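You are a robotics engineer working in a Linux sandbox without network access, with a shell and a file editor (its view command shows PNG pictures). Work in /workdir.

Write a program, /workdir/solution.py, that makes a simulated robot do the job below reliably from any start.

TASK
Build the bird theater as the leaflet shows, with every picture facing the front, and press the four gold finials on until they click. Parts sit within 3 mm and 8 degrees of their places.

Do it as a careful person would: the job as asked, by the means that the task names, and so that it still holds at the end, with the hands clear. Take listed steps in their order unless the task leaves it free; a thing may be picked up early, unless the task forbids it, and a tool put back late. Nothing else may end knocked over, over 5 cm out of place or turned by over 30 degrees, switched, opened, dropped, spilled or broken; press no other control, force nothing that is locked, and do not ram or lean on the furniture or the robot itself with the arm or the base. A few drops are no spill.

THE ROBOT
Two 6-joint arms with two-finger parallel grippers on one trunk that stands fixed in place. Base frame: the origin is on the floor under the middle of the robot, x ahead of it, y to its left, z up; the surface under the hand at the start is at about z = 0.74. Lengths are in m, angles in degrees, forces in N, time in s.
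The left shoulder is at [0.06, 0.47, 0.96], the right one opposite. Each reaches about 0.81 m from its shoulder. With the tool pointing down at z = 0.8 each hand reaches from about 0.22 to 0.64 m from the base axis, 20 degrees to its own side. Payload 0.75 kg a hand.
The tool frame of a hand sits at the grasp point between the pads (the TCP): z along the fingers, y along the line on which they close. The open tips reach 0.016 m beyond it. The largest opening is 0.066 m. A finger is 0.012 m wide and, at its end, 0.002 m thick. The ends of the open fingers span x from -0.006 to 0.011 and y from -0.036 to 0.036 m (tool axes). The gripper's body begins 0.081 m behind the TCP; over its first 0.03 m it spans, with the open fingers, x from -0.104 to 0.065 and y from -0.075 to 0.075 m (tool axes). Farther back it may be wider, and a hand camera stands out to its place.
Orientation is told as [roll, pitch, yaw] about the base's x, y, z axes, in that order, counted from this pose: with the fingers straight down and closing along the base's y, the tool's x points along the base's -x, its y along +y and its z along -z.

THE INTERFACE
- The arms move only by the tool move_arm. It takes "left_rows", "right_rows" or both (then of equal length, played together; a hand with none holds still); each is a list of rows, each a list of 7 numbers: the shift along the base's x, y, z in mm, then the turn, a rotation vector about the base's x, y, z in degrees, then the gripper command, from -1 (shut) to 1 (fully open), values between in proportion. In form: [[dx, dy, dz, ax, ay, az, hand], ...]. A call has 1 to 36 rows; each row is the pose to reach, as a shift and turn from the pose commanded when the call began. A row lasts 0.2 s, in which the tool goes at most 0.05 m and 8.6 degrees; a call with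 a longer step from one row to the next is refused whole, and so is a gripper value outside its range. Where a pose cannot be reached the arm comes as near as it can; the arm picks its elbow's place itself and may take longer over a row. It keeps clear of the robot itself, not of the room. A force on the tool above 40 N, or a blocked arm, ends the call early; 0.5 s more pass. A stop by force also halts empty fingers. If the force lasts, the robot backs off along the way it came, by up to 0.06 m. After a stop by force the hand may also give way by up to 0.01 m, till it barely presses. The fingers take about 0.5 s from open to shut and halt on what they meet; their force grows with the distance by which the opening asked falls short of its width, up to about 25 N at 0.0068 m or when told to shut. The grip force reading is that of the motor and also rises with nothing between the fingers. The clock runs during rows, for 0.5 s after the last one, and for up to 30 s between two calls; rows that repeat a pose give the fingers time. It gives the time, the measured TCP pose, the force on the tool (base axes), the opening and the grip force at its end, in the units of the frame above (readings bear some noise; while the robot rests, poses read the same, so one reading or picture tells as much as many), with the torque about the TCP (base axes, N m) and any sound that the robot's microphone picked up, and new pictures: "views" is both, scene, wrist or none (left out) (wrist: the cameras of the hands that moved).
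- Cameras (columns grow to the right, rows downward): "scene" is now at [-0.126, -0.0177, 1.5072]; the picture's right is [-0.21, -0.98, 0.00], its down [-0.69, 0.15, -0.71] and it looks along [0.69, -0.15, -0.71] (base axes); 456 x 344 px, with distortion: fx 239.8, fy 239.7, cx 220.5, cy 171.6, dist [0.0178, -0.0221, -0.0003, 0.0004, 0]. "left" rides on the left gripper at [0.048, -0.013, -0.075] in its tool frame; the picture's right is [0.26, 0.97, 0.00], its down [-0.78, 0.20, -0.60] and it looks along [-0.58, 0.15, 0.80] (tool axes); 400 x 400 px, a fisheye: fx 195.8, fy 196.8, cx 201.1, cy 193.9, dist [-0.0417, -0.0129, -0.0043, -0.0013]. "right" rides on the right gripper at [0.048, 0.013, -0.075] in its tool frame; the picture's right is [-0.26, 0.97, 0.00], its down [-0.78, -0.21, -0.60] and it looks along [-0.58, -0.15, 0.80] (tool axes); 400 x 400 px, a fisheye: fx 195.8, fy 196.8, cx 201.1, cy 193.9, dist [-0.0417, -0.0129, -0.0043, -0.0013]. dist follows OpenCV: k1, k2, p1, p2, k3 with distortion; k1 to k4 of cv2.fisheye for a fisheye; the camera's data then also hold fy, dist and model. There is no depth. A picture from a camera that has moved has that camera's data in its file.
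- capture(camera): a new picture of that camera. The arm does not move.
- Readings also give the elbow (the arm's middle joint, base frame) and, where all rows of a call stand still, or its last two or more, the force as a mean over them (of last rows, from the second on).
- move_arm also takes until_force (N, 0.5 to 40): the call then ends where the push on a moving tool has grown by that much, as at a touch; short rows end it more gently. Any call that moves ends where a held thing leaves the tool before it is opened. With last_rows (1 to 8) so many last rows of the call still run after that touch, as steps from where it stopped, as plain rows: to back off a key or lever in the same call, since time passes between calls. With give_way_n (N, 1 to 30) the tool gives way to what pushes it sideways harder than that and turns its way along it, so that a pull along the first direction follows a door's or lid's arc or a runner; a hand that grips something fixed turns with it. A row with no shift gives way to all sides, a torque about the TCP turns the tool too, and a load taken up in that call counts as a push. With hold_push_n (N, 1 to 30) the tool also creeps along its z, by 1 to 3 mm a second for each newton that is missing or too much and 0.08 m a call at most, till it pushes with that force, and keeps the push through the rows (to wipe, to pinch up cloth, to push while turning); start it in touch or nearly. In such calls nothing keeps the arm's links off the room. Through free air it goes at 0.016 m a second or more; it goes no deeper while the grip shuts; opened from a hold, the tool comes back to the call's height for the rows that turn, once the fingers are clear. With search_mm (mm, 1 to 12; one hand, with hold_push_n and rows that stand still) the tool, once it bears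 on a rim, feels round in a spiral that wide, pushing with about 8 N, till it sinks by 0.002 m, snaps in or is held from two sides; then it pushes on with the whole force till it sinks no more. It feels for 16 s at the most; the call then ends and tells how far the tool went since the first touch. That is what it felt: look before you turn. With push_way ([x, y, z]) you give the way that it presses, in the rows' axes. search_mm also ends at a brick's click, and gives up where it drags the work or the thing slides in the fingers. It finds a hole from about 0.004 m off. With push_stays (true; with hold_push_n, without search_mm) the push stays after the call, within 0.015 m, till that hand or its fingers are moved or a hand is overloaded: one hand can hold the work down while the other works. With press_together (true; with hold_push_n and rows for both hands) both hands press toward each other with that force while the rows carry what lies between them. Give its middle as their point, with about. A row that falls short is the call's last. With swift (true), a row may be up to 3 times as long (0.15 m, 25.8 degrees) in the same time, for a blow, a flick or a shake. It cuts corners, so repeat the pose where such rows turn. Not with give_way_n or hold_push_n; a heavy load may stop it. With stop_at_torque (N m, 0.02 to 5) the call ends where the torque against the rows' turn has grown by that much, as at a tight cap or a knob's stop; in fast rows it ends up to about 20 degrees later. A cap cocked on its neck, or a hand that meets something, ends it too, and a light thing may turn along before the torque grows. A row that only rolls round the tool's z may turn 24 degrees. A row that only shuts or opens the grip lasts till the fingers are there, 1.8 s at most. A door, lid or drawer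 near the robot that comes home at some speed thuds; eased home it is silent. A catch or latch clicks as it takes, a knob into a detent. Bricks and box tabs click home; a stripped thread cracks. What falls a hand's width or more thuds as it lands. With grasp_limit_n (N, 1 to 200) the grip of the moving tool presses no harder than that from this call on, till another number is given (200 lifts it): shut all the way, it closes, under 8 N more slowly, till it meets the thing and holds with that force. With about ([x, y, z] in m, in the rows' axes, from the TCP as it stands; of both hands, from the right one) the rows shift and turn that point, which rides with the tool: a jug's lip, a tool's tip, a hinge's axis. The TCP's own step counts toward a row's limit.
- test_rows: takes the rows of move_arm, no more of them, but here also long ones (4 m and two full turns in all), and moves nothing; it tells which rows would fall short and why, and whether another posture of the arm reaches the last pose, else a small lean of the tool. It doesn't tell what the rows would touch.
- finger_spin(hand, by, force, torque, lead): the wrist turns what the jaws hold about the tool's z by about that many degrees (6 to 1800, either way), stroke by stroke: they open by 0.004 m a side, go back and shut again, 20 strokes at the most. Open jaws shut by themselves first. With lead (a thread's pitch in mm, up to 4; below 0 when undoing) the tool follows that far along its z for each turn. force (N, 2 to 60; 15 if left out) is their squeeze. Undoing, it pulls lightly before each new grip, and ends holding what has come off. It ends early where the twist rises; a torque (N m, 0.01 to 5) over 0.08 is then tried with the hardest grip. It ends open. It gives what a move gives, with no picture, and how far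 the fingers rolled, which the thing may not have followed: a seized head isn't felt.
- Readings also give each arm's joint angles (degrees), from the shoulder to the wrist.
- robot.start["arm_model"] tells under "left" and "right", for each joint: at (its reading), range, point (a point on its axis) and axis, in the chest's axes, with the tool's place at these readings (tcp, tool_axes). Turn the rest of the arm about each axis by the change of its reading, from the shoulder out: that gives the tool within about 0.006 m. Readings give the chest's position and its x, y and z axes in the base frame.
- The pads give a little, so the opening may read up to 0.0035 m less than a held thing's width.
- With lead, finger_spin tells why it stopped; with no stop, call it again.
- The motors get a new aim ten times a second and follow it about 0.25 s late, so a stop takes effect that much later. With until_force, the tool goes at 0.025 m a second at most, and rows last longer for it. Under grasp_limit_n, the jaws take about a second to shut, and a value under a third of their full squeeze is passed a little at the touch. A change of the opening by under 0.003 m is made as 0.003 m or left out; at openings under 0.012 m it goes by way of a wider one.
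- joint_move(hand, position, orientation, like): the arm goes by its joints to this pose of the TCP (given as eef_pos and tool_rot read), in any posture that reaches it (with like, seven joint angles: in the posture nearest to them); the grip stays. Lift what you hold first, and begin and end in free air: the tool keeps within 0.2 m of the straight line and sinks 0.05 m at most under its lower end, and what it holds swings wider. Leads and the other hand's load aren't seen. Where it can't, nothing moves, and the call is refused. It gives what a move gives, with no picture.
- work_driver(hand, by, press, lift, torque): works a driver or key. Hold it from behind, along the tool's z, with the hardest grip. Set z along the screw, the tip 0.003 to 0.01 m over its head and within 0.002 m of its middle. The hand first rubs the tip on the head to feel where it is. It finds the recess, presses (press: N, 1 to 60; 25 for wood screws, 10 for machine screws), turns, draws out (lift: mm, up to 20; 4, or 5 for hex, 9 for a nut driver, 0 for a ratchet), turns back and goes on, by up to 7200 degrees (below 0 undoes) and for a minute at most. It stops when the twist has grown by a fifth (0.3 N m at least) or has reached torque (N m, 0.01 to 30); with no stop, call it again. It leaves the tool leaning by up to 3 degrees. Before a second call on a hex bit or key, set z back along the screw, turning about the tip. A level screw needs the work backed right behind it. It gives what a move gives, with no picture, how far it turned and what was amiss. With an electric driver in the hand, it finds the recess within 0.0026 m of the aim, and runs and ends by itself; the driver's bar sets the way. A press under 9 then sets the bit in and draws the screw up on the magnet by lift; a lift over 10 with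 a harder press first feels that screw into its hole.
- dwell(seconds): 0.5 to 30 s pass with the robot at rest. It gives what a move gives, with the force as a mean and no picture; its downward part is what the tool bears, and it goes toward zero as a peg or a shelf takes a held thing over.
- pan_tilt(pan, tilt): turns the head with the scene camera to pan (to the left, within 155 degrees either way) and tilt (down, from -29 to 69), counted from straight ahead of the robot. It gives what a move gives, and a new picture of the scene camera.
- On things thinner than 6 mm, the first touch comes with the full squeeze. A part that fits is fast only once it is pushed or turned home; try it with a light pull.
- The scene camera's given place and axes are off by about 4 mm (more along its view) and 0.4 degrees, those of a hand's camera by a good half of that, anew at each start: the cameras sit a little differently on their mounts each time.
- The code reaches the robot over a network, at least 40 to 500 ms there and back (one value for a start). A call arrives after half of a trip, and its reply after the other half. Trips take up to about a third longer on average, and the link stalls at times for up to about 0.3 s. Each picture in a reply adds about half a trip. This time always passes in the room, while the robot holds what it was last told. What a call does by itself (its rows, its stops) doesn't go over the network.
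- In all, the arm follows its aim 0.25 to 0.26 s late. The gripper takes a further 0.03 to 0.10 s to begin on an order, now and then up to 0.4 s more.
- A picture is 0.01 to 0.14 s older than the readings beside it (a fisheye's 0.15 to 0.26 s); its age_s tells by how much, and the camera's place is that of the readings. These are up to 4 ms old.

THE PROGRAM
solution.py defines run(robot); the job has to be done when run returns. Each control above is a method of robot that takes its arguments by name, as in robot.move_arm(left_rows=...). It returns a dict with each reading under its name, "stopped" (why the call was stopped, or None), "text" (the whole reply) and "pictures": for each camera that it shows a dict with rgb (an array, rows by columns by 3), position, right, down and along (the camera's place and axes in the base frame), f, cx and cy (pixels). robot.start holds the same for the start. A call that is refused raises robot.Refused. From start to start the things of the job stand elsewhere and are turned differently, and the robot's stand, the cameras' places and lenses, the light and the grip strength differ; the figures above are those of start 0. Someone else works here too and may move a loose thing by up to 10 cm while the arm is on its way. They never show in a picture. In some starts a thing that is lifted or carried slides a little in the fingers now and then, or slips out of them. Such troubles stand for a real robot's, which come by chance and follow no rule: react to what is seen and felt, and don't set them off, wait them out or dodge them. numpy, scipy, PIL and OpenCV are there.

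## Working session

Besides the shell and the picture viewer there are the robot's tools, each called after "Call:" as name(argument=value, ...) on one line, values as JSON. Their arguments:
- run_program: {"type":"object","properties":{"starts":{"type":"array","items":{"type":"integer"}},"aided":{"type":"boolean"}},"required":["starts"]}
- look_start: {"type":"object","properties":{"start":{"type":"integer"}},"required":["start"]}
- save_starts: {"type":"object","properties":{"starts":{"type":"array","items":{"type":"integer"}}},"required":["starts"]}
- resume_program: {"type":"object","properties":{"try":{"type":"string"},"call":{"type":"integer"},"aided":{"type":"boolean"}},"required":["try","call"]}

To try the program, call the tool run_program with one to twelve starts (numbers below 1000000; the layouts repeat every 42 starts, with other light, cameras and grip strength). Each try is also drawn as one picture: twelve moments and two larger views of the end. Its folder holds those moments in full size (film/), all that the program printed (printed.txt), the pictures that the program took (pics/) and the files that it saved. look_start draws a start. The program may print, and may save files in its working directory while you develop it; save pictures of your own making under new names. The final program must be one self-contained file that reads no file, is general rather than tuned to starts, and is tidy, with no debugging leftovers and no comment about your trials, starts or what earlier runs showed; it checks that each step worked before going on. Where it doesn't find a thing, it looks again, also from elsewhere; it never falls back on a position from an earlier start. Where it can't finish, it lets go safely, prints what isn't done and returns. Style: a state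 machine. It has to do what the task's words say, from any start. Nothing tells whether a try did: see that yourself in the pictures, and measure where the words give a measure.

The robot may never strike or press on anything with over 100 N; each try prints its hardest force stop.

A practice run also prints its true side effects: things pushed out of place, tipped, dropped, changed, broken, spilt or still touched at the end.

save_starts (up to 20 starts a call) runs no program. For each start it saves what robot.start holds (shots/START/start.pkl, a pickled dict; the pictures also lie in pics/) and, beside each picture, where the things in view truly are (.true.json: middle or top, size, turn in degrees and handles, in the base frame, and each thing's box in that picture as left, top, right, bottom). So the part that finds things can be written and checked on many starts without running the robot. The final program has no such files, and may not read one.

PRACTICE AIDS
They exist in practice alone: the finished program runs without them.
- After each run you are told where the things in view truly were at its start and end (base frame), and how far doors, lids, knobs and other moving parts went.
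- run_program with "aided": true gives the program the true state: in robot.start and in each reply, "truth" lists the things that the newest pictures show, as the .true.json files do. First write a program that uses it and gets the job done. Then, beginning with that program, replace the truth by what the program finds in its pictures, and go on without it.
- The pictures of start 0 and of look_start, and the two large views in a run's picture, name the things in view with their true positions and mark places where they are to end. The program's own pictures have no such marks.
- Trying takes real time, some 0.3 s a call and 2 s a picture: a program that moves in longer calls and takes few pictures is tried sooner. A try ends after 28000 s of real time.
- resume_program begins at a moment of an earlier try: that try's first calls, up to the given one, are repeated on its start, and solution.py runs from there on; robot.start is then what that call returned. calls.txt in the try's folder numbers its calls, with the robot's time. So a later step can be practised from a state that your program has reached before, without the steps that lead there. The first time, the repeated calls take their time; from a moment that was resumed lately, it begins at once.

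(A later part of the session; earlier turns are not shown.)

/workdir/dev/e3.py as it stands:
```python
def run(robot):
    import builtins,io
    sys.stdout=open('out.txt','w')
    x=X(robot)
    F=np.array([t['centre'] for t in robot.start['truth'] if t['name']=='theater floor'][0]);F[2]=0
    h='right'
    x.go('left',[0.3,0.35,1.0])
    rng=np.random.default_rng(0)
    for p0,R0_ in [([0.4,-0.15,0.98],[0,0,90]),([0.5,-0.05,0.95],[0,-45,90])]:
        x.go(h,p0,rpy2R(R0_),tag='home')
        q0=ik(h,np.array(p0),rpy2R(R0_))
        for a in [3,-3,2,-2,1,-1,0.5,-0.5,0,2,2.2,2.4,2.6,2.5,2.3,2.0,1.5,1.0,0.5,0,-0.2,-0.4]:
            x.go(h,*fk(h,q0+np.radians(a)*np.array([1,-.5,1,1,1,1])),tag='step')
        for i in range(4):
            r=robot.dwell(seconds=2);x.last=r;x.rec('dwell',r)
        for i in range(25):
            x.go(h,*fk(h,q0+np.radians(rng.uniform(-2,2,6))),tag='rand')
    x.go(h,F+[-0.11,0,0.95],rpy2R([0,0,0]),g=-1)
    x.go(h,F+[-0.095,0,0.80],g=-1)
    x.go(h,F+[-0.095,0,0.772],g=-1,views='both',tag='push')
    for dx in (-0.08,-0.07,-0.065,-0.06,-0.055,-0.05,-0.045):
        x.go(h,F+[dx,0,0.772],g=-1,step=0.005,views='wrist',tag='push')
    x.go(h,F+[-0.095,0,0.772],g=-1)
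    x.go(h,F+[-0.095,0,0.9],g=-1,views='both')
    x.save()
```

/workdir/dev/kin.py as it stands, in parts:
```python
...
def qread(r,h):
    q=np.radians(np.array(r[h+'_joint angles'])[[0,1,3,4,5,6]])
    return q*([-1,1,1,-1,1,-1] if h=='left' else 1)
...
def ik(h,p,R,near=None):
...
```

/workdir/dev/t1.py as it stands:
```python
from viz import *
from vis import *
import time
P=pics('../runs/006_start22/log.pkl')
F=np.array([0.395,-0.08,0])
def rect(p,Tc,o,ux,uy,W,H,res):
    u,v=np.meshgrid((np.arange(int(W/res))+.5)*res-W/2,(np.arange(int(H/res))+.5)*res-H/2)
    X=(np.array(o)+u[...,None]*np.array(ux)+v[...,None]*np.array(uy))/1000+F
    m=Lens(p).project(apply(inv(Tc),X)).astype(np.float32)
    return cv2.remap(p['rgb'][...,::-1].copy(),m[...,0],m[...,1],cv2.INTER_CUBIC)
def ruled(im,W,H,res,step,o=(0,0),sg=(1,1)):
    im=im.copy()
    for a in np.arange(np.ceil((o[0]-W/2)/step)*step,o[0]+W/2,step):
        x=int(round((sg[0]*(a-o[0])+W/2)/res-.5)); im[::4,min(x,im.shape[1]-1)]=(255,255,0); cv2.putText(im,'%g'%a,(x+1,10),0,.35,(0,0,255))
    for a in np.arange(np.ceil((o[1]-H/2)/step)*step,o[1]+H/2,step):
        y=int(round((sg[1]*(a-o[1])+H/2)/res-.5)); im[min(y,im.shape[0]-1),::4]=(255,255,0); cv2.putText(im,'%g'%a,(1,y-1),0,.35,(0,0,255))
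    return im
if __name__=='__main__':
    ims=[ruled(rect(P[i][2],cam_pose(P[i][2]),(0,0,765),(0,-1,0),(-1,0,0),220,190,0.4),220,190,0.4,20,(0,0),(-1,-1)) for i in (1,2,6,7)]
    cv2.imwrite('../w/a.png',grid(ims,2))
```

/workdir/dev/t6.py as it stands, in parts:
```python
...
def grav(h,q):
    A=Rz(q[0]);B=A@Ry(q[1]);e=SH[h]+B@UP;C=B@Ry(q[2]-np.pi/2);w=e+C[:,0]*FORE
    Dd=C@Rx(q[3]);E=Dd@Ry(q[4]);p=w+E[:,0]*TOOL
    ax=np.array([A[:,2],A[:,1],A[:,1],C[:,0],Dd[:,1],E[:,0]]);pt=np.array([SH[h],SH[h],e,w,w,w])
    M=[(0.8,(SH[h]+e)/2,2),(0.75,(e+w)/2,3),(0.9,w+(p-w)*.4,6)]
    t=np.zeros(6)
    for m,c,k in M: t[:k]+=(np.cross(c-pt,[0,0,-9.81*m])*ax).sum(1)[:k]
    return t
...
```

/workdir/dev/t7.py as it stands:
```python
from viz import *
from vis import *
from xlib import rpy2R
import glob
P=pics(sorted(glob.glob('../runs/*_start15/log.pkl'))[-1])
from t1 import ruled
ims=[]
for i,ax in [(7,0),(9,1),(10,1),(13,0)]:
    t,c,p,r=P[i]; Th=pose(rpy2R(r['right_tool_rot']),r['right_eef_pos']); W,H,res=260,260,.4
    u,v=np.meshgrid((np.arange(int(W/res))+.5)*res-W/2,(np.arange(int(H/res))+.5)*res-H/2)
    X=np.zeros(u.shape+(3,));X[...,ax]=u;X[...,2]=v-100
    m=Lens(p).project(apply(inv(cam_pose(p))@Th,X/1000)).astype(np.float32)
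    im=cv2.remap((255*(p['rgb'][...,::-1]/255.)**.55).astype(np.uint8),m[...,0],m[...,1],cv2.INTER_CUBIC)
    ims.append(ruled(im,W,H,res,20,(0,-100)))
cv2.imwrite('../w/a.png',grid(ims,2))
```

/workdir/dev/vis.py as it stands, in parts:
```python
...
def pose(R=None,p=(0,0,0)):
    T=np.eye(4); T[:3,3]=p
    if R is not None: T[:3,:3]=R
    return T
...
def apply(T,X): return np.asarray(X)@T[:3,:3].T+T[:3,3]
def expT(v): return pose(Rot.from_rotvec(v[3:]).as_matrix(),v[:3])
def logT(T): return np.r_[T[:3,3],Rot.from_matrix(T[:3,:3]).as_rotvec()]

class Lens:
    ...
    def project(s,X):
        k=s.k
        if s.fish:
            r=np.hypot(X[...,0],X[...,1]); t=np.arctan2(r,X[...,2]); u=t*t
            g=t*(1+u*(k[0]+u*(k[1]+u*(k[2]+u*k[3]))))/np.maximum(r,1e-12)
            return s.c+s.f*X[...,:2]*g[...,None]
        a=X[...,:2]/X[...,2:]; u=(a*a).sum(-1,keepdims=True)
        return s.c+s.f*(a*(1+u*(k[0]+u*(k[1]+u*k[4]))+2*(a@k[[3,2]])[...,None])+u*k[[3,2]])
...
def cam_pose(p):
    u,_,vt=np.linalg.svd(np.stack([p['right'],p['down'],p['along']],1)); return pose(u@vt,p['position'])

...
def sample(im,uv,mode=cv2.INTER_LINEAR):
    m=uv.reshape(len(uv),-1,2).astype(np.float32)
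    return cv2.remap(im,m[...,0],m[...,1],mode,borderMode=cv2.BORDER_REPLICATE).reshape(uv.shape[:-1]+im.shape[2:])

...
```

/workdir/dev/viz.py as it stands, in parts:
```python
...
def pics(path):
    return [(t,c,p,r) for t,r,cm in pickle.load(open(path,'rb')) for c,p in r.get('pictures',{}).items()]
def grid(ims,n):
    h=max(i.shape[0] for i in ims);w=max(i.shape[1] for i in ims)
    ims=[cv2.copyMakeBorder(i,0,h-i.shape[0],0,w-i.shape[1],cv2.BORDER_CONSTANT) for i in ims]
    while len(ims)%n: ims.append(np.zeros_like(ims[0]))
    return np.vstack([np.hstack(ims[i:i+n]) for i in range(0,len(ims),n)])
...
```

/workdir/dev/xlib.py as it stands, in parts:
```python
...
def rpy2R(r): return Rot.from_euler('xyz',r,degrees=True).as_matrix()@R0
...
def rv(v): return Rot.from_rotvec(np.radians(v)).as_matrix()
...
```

```bash
cd /workdir/dev && cat > /tmp/f.py <<'E'
import sys; sys.path.insert(0,'/workdir/dev')
from viz import *; from kin import *; from xlib import *
from t6 import grav
from scipy.optimize import least_squares
for st in (21,22):
  L0=pickle.load(open('/workdir/runs/011_start%d/log.pkl'%st,'rb')); L=L0[1:]
  for h in ('left','right'):
    D=[]
    for k in range(0,len(L),7):
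        for t,r,c in L[k+1:k+6]:
            q0=qread(r,h); q=ik(h,np.array(r[h+'_eef_pos']),rpy2R(r[h+'_tool_rot']),q0)
            D.append((q,c[h],np.sign(float(t[1:]))*np.array([1,-1,1,1,1,1]),grav(h,q)))
    D=[d for i,d in enumerate(D) if i%5 and abs(d[0][4])>.5]
    def res(x):
        o=[]
        for q,(p,R),s,g in D:
            u=ik(h,p+x[:3]/1000,R@rv(x[3:6]),q)
            o.append(np.degrees(u-q)-x[6:12]-s*(x[12:18]+np.r_[0,x[18]*g[1],0,0,0,0])-np.r_[0,x[19:21]*g[1:3],x[21:23]*g[3:5],0])
        return np.array(o)
    s=least_squares(lambda x:np.r_[res(x).ravel(),x*.002],np.zeros(23)); x=s.x
    print(st,h,'start',L0[0][1][h+'_eef_pos'],L0[0][1][h+'_tool_rot'],'\n dp',x[:3].round(1),'dR',x[3:6].round(2),'b',x[6:12].round(2),'\n half',x[12:19].round(2),'sag',x[19:].round(2),'rms',res(x).std(0).round(2))
E
python3 /tmp/f.py; python3 t6.py | grep -A1 base\ rms
```

```text
21 left start [0.341, 0.0968, 1.0381] [0.6, 0.4, -0.1] 
 dp [ 1.2  0.4 10. ] dR [ 1.08 -0.87 -0.13] b [ 0.14 -0.01  3.27  0.01 -0.12  0.07] 
 half [0.17 0.4  0.33 0.1  0.22 0.17 0.1 ] sag [-0.15 -1.04 -0.55 -0.09] rms [0.13 0.19 0.28 0.19 0.26 0.24]
21 right start [0.3505, -0.228, 1.0257] [-0.4, 0.3, 0.1] 
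 dp [ 1.1 -0.4  7.1] dR [-0.64 -0.93  0.13] b [-0.11 -0.15 -1.44 -0.03 -0.07  0.04] 
 half [0.13 0.62 0.53 0.11 0.24 0.16 0.08] sag [-0.16  0.27 -0.87 -0.46] rms [0.15 0.17 0.18 0.13 0.18 0.22]
22 left start [0.272, 0.1009, 1.0617] [0.6, 0.3, 0.0] 
 dp [-0.2  0.3  8.7] dR [ 1.07 -0.59  0.  ] b [-0.06 -0.16 -0.91 -0.03  0.04 -0.02] 
 half [0.11 0.51 0.39 0.13 0.3  0.16 0.09] sag [-0.17  0.13 -0.32 -0.16] rms [0.11 0.11 0.14 0.15 0.16 0.24]
22 right start [0.3735, -0.1879, 1.0234] [-0.5, 0.6, 0.0] 
 dp [-0.2  0.3  9. ] dR [-0.8  -1.03 -0.26] b [ 0.14 -0.27 -0.01 -0.01  0.02 -0.07] 
 half [0.14 0.41 0.47 0.17 0.14 0.13 0.09] sag [-0.16 -0.08 -0.82 -0.76] rms [0.12 0.12 0.17 0.19 0.14 0.23]
right +sag+base rms mm [0.37 0.3  0.32] deg [0.06 0.07 0.04]
   off [ 0.18  0.24 -0.14 -1.85  1.17  2.81] mount [-1.1  3.4  2.6] [-0.08 -0.09 -0.02] sag [ 0.    0.01 -0.02  0.47 -0.19  0.  ] base [ 4.   1.  -0.5] [-0.03 -0.27  0.31]
--
left +sag+base rms mm [0.27 0.25 0.22] deg [0.08 0.06 0.04]
   off [ 0.62  0.55 -0.67 -1.65 -0.82  2.49] mount [0.1 1.3 1.6] [0.02 0.05 0.07] sag [-0.   -0.    0.04  0.24 -0.35 -0.  ] base [-0.3 -1.6 -0.4] [-0.14 -0.32  0.01]
```

```bash
cd /workdir/dev && cat > /tmp/f.py <<'E'
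import sys; sys.path.insert(0,'/workdir/dev')
from viz import *; from vis import *; from xlib import *
P=pics('/workdir/runs/010_start15/log.pkl')
ims=[]
for i in range(6):
    t,c,p,r=P[i]; print(c,r[c+'_opening'])
    im=(255*(p['rgb'][100:330,60:340,::-1]/255.)**.5).astype(np.uint8)
    ims.append(cv2.resize(im,None,fx=1.6,fy=1.6,interpolation=cv2.INTER_CUBIC))
cv2.imwrite('/workdir/w/a.png',grid(ims,3))
for c in ('left','right'):
  M=[]
  for s in range(46):
    r=pickle.load(open('/workdir/shots/%d/start.pkl'%s,'rb')); p=r['pictures'][c]
    M.append(logT(inv(pose(rpy2R(r[c+'_tool_rot']),r[c+'_eef_pos']))@cam_pose(p)))
  M=np.array(M); print(c,M.mean(0),M.std(0),p['f'],p['cx'],p['cy'])
E
python3 /tmp/f.py
```

```text
right 0.066
right 0.05
right 0.033
right 0.0159
right 0.006
right 0.0
left [ 0.0477 -0.0126 -0.0759 -0.5437 -0.4182  1.2644] [0.0002 0.0002 0.0002 0.001  0.0011 0.0011] 195.8 201.1 193.9
right [ 0.0477  0.0127 -0.0735 -0.4481 -0.5823  1.7594] [0.0005 0.0004 0.0003 0.001  0.0011 0.001 ] 195.8 201.1 193.9
```

View /workdir/w/a.png

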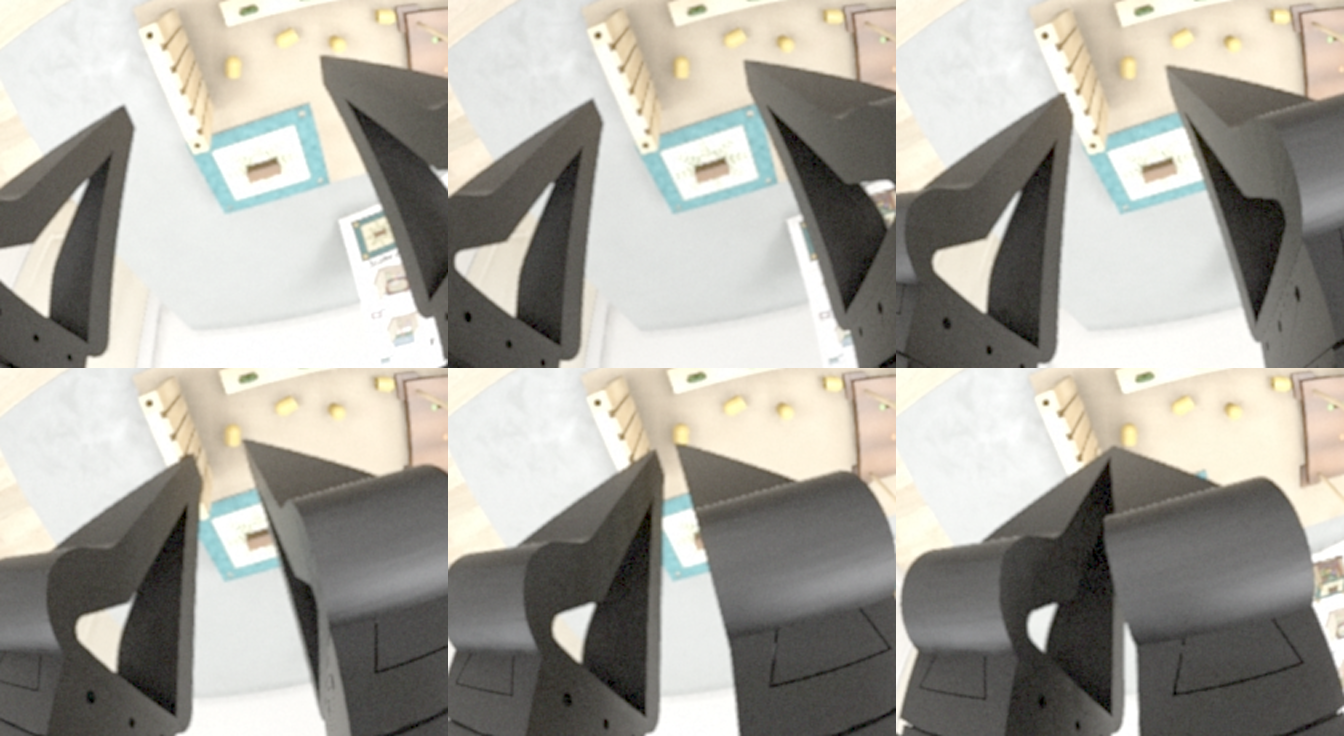

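```bash
cd /workdir/dev && cat > /tmp/f.py <<'E'
import sys,json; sys.path.insert(0,'/workdir/dev')
from viz import *; from vis import *; from xlib import *
ims=[]
for s in (1,3,5,8,10,14,17,21,26,29,33,40):
    r=pickle.load(open('/workdir/shots/%d/start.pkl'%s,'rb')); p=r['pictures']['scene']
    T=json.load(open('/workdir/shots/%d/pics/000_scene.true.json'%s))['things']
    F=np.array([t['centre'] for t in T if t['name']=='theater floor'][0]);F[2]=.74
    u,v=np.meshgrid(np.arange(400),np.arange(260))
    X=F+np.stack([.4-v*.0035,.7-u*.0035,0*u],-1)
    m=Lens(p).project(apply(inv(cam_pose(p)),X)).astype(np.float32)
    im=cv2.remap(p['rgb'][...,::-1].copy(),m[...,0],m[...,1],cv2.INTER_CUBIC)
    im[int((.4+.23)/.0035),::4]=(0,0,255); cv2.putText(im,'%d %s'%(s,F[:2]),(3,12),0,.45,(0,0,255)); ims.append(im)
cv2.imwrite('/workdir/w/a.png',grid(ims,3))
P=pics('/workdir/runs/006_start22/log.pkl')
for t,c,p,r in P[::3]: print(c,r[c+'_opening'],logT(inv(pose(rpy2R(r[c+'_tool_rot']),r[c+'_eef_pos']))@cam_pose(p))*1000)
E
python3 /tmp/f.py
```

```text
right 0.066 [  47.3451   12.5775  -73.7444 -445.6062 -580.9456 1759.0203]
right 0.066 [  47.1885   12.6898  -73.5792 -445.9926 -580.9841 1758.6391]
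right 0.066 [  47.5421   12.0587  -73.5251 -448.576  -580.5656 1760.5993]
right 0.066 [  47.1885   12.8403  -73.322  -445.5196 -581.9987 1759.4224]
right 0.066 [  47.2369   12.5052  -73.5611 -447.7685 -581.7571 1759.7868]
right 0.066 [  47.988    12.6317  -73.5299 -445.6384 -581.7366 1758.7199]
right 0.066 [  46.9871   12.9421  -73.5197 -445.5035 -581.234  1759.604 ]
right 0.066 [  47.6151   12.9465  -73.3099 -447.1038 -584.0028 1759.07  ]
left 0.066 [  47.7401  -12.6932  -75.8425 -542.1983 -416.5349 1264.2667]
left 0.066 [  47.7642  -12.8984  -75.9524 -541.1966 -417.4686 1264.1393]
left 0.066 [  47.6341  -12.7555  -75.8678 -542.1864 -419.5076 1262.9794]
left 0.066 [  47.9182  -12.4974  -75.8427 -541.9886 -417.6384 1264.5026]
```

View /workdir/w/a.png

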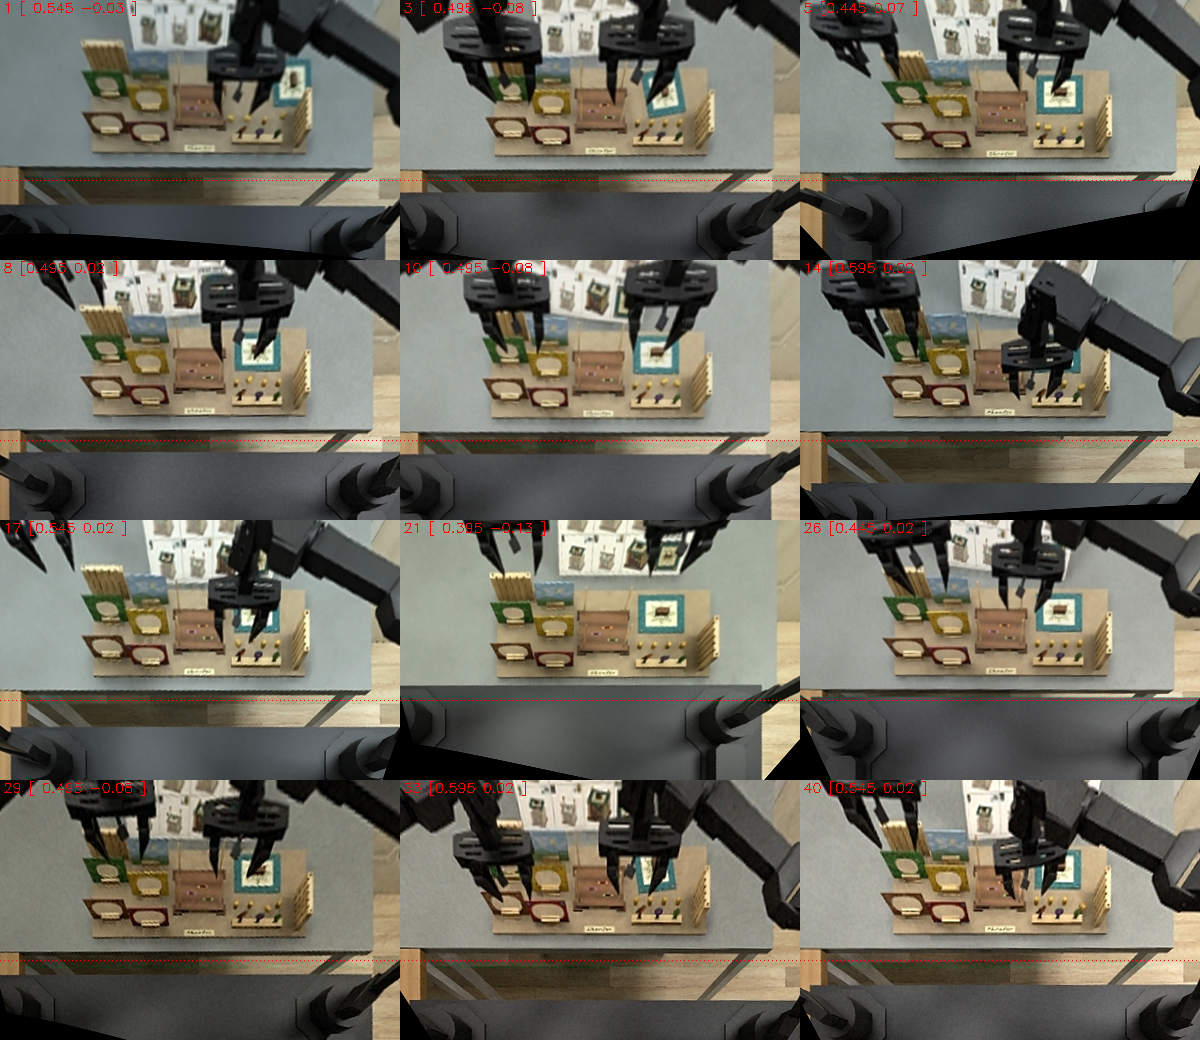

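```bash
cd /workdir/dev
cat > t8.py <<'E'
from viz import *; from vis import *; from xlib import *
from scipy.optimize import least_squares
from scipy.sparse import lil_matrix
r=pickle.load(open('/workdir/shots/0/start.pkl','rb'))
print([(j['range'],j['at']) for j in r['arm_model']['right']['joints']] if 'joints' in r['arm_model']['right'] else r['arm_model']['right'])
V=[]  # (group, lens, gray, mount, opening)
def mount(r,c,p):
    M=inv(pose(rpy2R(r[c+'_tool_rot']),r[c+'_eef_pos']))@cam_pose(p); M[:3,3]=[48,13 if c=='right' else -13,-75]; return M
P=pics('/workdir/runs/010_start15/log.pkl')
for i in range(3):
    t,c,p,r=P[i]; V.append((0,Lens(p),p['rgb'].mean(2).astype(np.float32),mount(P[0][3],c,P[0][2]),r[c+'_opening']*1000,c))
for s in range(46):
    r=pickle.load(open('/workdir/shots/%d/start.pkl'%s,'rb'))
    for c in ('left','right'):
        p=r['pictures'][c]; V.append((len(V)-2,Lens(p),p['rgb'].mean(2).astype(np.float32),mount(r,c,p),66.,c))
G=V[-1][0]+1
Fg=np.array([[15,11,-10],[10,1,16],[-5,0,16],[-20,2,-25.]])
def outline(Fg,op):
    X=[];T=[];O=[]
    for s in (1,-1):
        Q=(Fg+[0,op/2,0])*[1,s,1]
        for k,n in enumerate((10,4,12)):
            t=np.linspace(.15,.85,n) if k==1 else np.linspace(.08,.92,n)
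            X.append(Q[k]+t[:,None]*(Q[k+1]-Q[k])); T.append(np.tile((Q[k+1]-Q[k])*s,(n,1)))
    return np.vstack(X),np.vstack(T)
def measure(L,gray,M,X,T,reach):
    uv=L.project(apply(inv(M),X)); t=L.project(apply(inv(M),X+T*1e-3))-uv; t/=np.linalg.norm(t,axis=1)[:,None]; n=t@[[0,1],[-1,0]]
    o=np.arange(-reach-3,reach+3.1,.5)
    g=sample(cv2.GaussianBlur(gray,(0,0),.7),uv[:,None]+o[:,None]*n[:,None])
    d=g[:,2:]-g[:,:-2]; sc=d[:,4:-4]*(g[:,:-10]<85); k=sc.argmax(1)+4; i=np.arange(len(k))
    a,b,c=d[i,k-1],d[i,k],d[i,k+1]
    off=o[k+1]+.25*np.clip((a-c)/np.minimum(a-2*b+c,-1e-6),-2,2)
    return uv+off[:,None]*n,n,(sc.max(1)>14)*1.
D=np.zeros((G,6)); sd=np.r_[[2.]*3,[.004]*3]
for it,reach in enumerate((16,12,8,5,3,3)):
    Z=[measure(L,gr,M@expT(D[g]),*outline(Fg,op),reach) for g,L,gr,M,op,c in V]
    def res(x):
        F=x[:12].reshape(4,3);d=x[12:].reshape(-1,6)*sd;o=[]
        for (g,L,gr,M,op,c),(uv,n,w) in zip(V,Z): o.append(((L.project(apply(inv(M@expT(d[g])),outline(F,op)[0]))-uv)*n).sum(1)*w*(3 if g==0 else 1))
        return np.r_[np.concatenate(o)/.5,x[12:],(F[0,2]+10)*5,(F[3,2]+25)*5,(F-Fg).ravel()*.1]
    x0=np.r_[Fg.ravel(),(D/sd).ravel()]; S=lil_matrix((len(res(x0)),len(x0)),dtype=int); S[:,:12]=1
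    for i,v in enumerate(V): S[52*i:52*i+52,12+6*v[0]:18+6*v[0]]=1
    for k in range(6*G): S[52*len(V)+k,12+k]=1
    s=least_squares(res,x0,jac_sparsity=S,loss='soft_l1',f_scale=2,max_nfev=12,x_scale='jac'); Fg=s.x[:12].reshape(4,3); D=s.x[12:].reshape(-1,6)*sd
    print(it,np.median(abs(s.fun[:52*len(V)]))*.5,np.mean([z[2].mean() for z in Z]),Fg.round(2).tolist())
for c in ('left','right'):
    d=np.array([np.r_[(M@expT(D[g]))[:3,3],np.degrees(D[g][3:])] for g,L,gr,M,op,cc in V[3:] if cc==c]); print(c,d.mean(0),d.std(0))
ims=[]
for i in (0,2,3,8,11,20):
    g,L,gr,M,op,c=V[i]; im=cv2.cvtColor(cv2.resize(gr[100:330,60:340].astype(np.uint8),None,fx=1.6,fy=1.6),cv2.COLOR_GRAY2BGR)
    for q in L.project(apply(inv(M@expT(D[g])),outline(Fg,op)[0])): cv2.circle(im,tuple(((q-[60,100]+.5)*1.6).astype(int).tolist()),1,(0,0,255),-1)
    ims.append(im)
cv2.imwrite('../w/a.png',grid(ims,3))
E
time python3 t8.py
```

```text
{'at': [42.13, 13.55, 0.0, 80.82, 0.01, 86.48, 42.0], 'range': [[-175.0, 175.0], [-104.0, 70.0], [0.0, 0.0], [2.0, 178.0], [-175.0, 175.0], [-105.0, 126.0], [-175.0, 175.0]], 'point': [[0.06, -0.47, -0.048], [0.06, -0.47, 0.0], [0.06, -0.47, 0.0], [0.155, -0.384, 0.2777], [0.3029, -0.2503, 0.2625], [0.3769, -0.1834, 0.2549], [0.3757, -0.1844, 0.1502]], 'axis': [[0.0, 0.0, 1.0], [-0.6708, 0.7416, 0.0], [0.0, 0.0, 0.0], [-0.6708, 0.7416, 0.0], [0.7395, 0.6689, -0.0761], [-0.6708, 0.7416, 0.0002], [-0.011, -0.0096, -0.9999]], 'slides': [False, False, False, False, False, False, False], 'tcp': [0.3748, -0.1853, 0.0552], 'tool_axes': [[-0.9999, -0.0014, 0.0103], [-0.0015, 1.0, -0.0096], [-0.0102, -0.0096, -0.9999]]}
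0 0.19220802901949696 0.9846153846153846 [[14.86, 11.31, -10.07], [9.49, -0.27, 17.07], [-1.85, 0.58, 15.57], [-16.23, 3.84, -29.08]]
1 0.12834750010158763 0.9912955465587044 [[14.42, 13.48, -10.01], [8.98, 0.6, 18.16], [-0.82, 0.18, 17.17], [-15.94, 4.32, -25.7]]
2 0.12549404721054896 0.9921052631578947 [[14.33, 13.29, -10.0], [8.91, 0.6, 17.98], [-0.89, 0.12, 16.76], [-15.63, 4.12, -25.0]]
3 0.12236597936322288 0.9902834008097164 [[14.35, 13.23, -10.0], [8.9, 0.61, 18.03], [-0.9, 0.13, 16.79], [-15.74, 4.19, -25.0]]
4 0.11873272621786049 0.9882591093117408 [[14.37, 13.14, -10.0], [8.92, 0.59, 17.93], [-0.88, 0.11, 16.74], [-15.65, 4.14, -25.0]]
5 0.11838019969862354 0.989068825910931 [[14.34, 13.3, -10.0], [8.92, 0.58, 17.95], [-0.87, 0.11, 16.73], [-15.66, 4.14, -25.0]]
left [ 48.0867 -12.4145 -75.1429  -0.0072   0.0963  -0.0961] [1.9688 1.7106 1.9989 0.0904 0.0905 0.1216]
right [ 47.9287  13.2221 -74.7655   0.0161  -0.0102   0.1078] [1.7468 1.3119 2.1504 0.0881 0.0969 0.1518]
real	0m10.152s
user	0m10.136s
sys	0m0.118s
```

View /workdir/w/a.png

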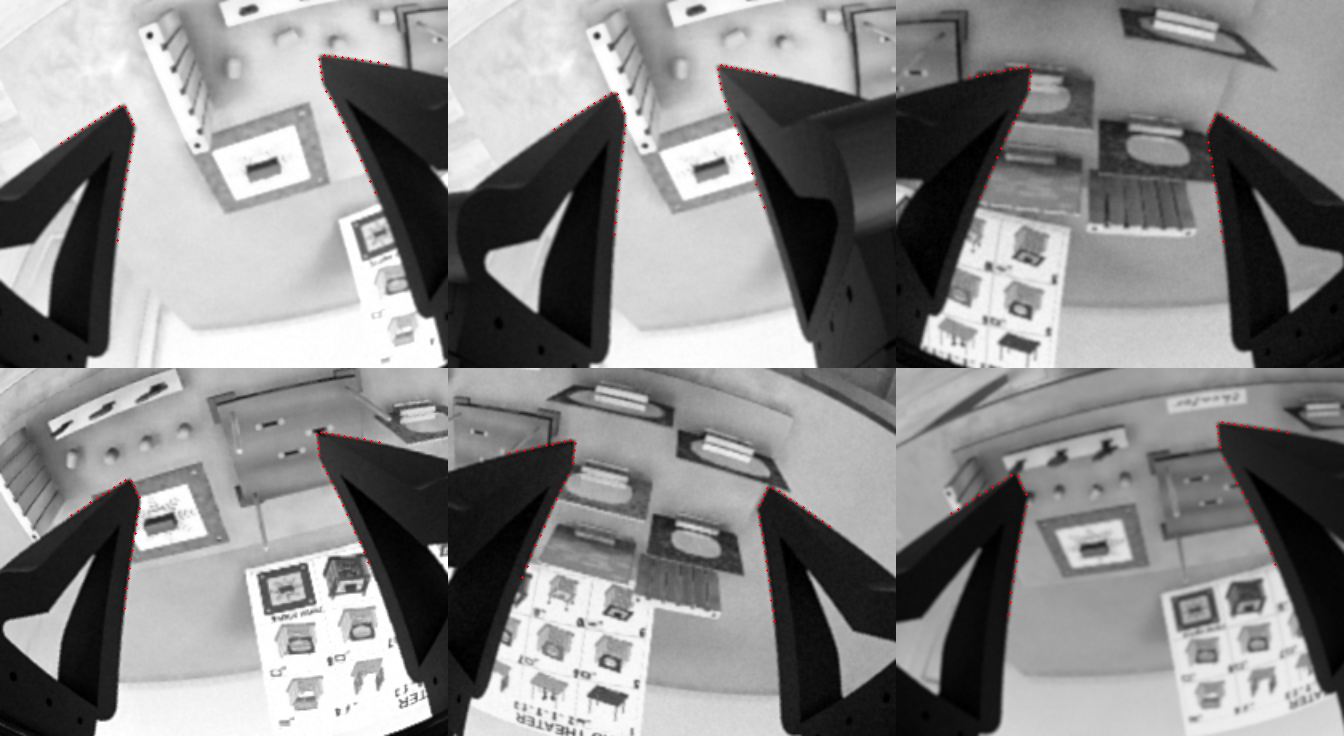

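```bash
cd /workdir/dev
python3 t7.py
```

```text
(no output)
```

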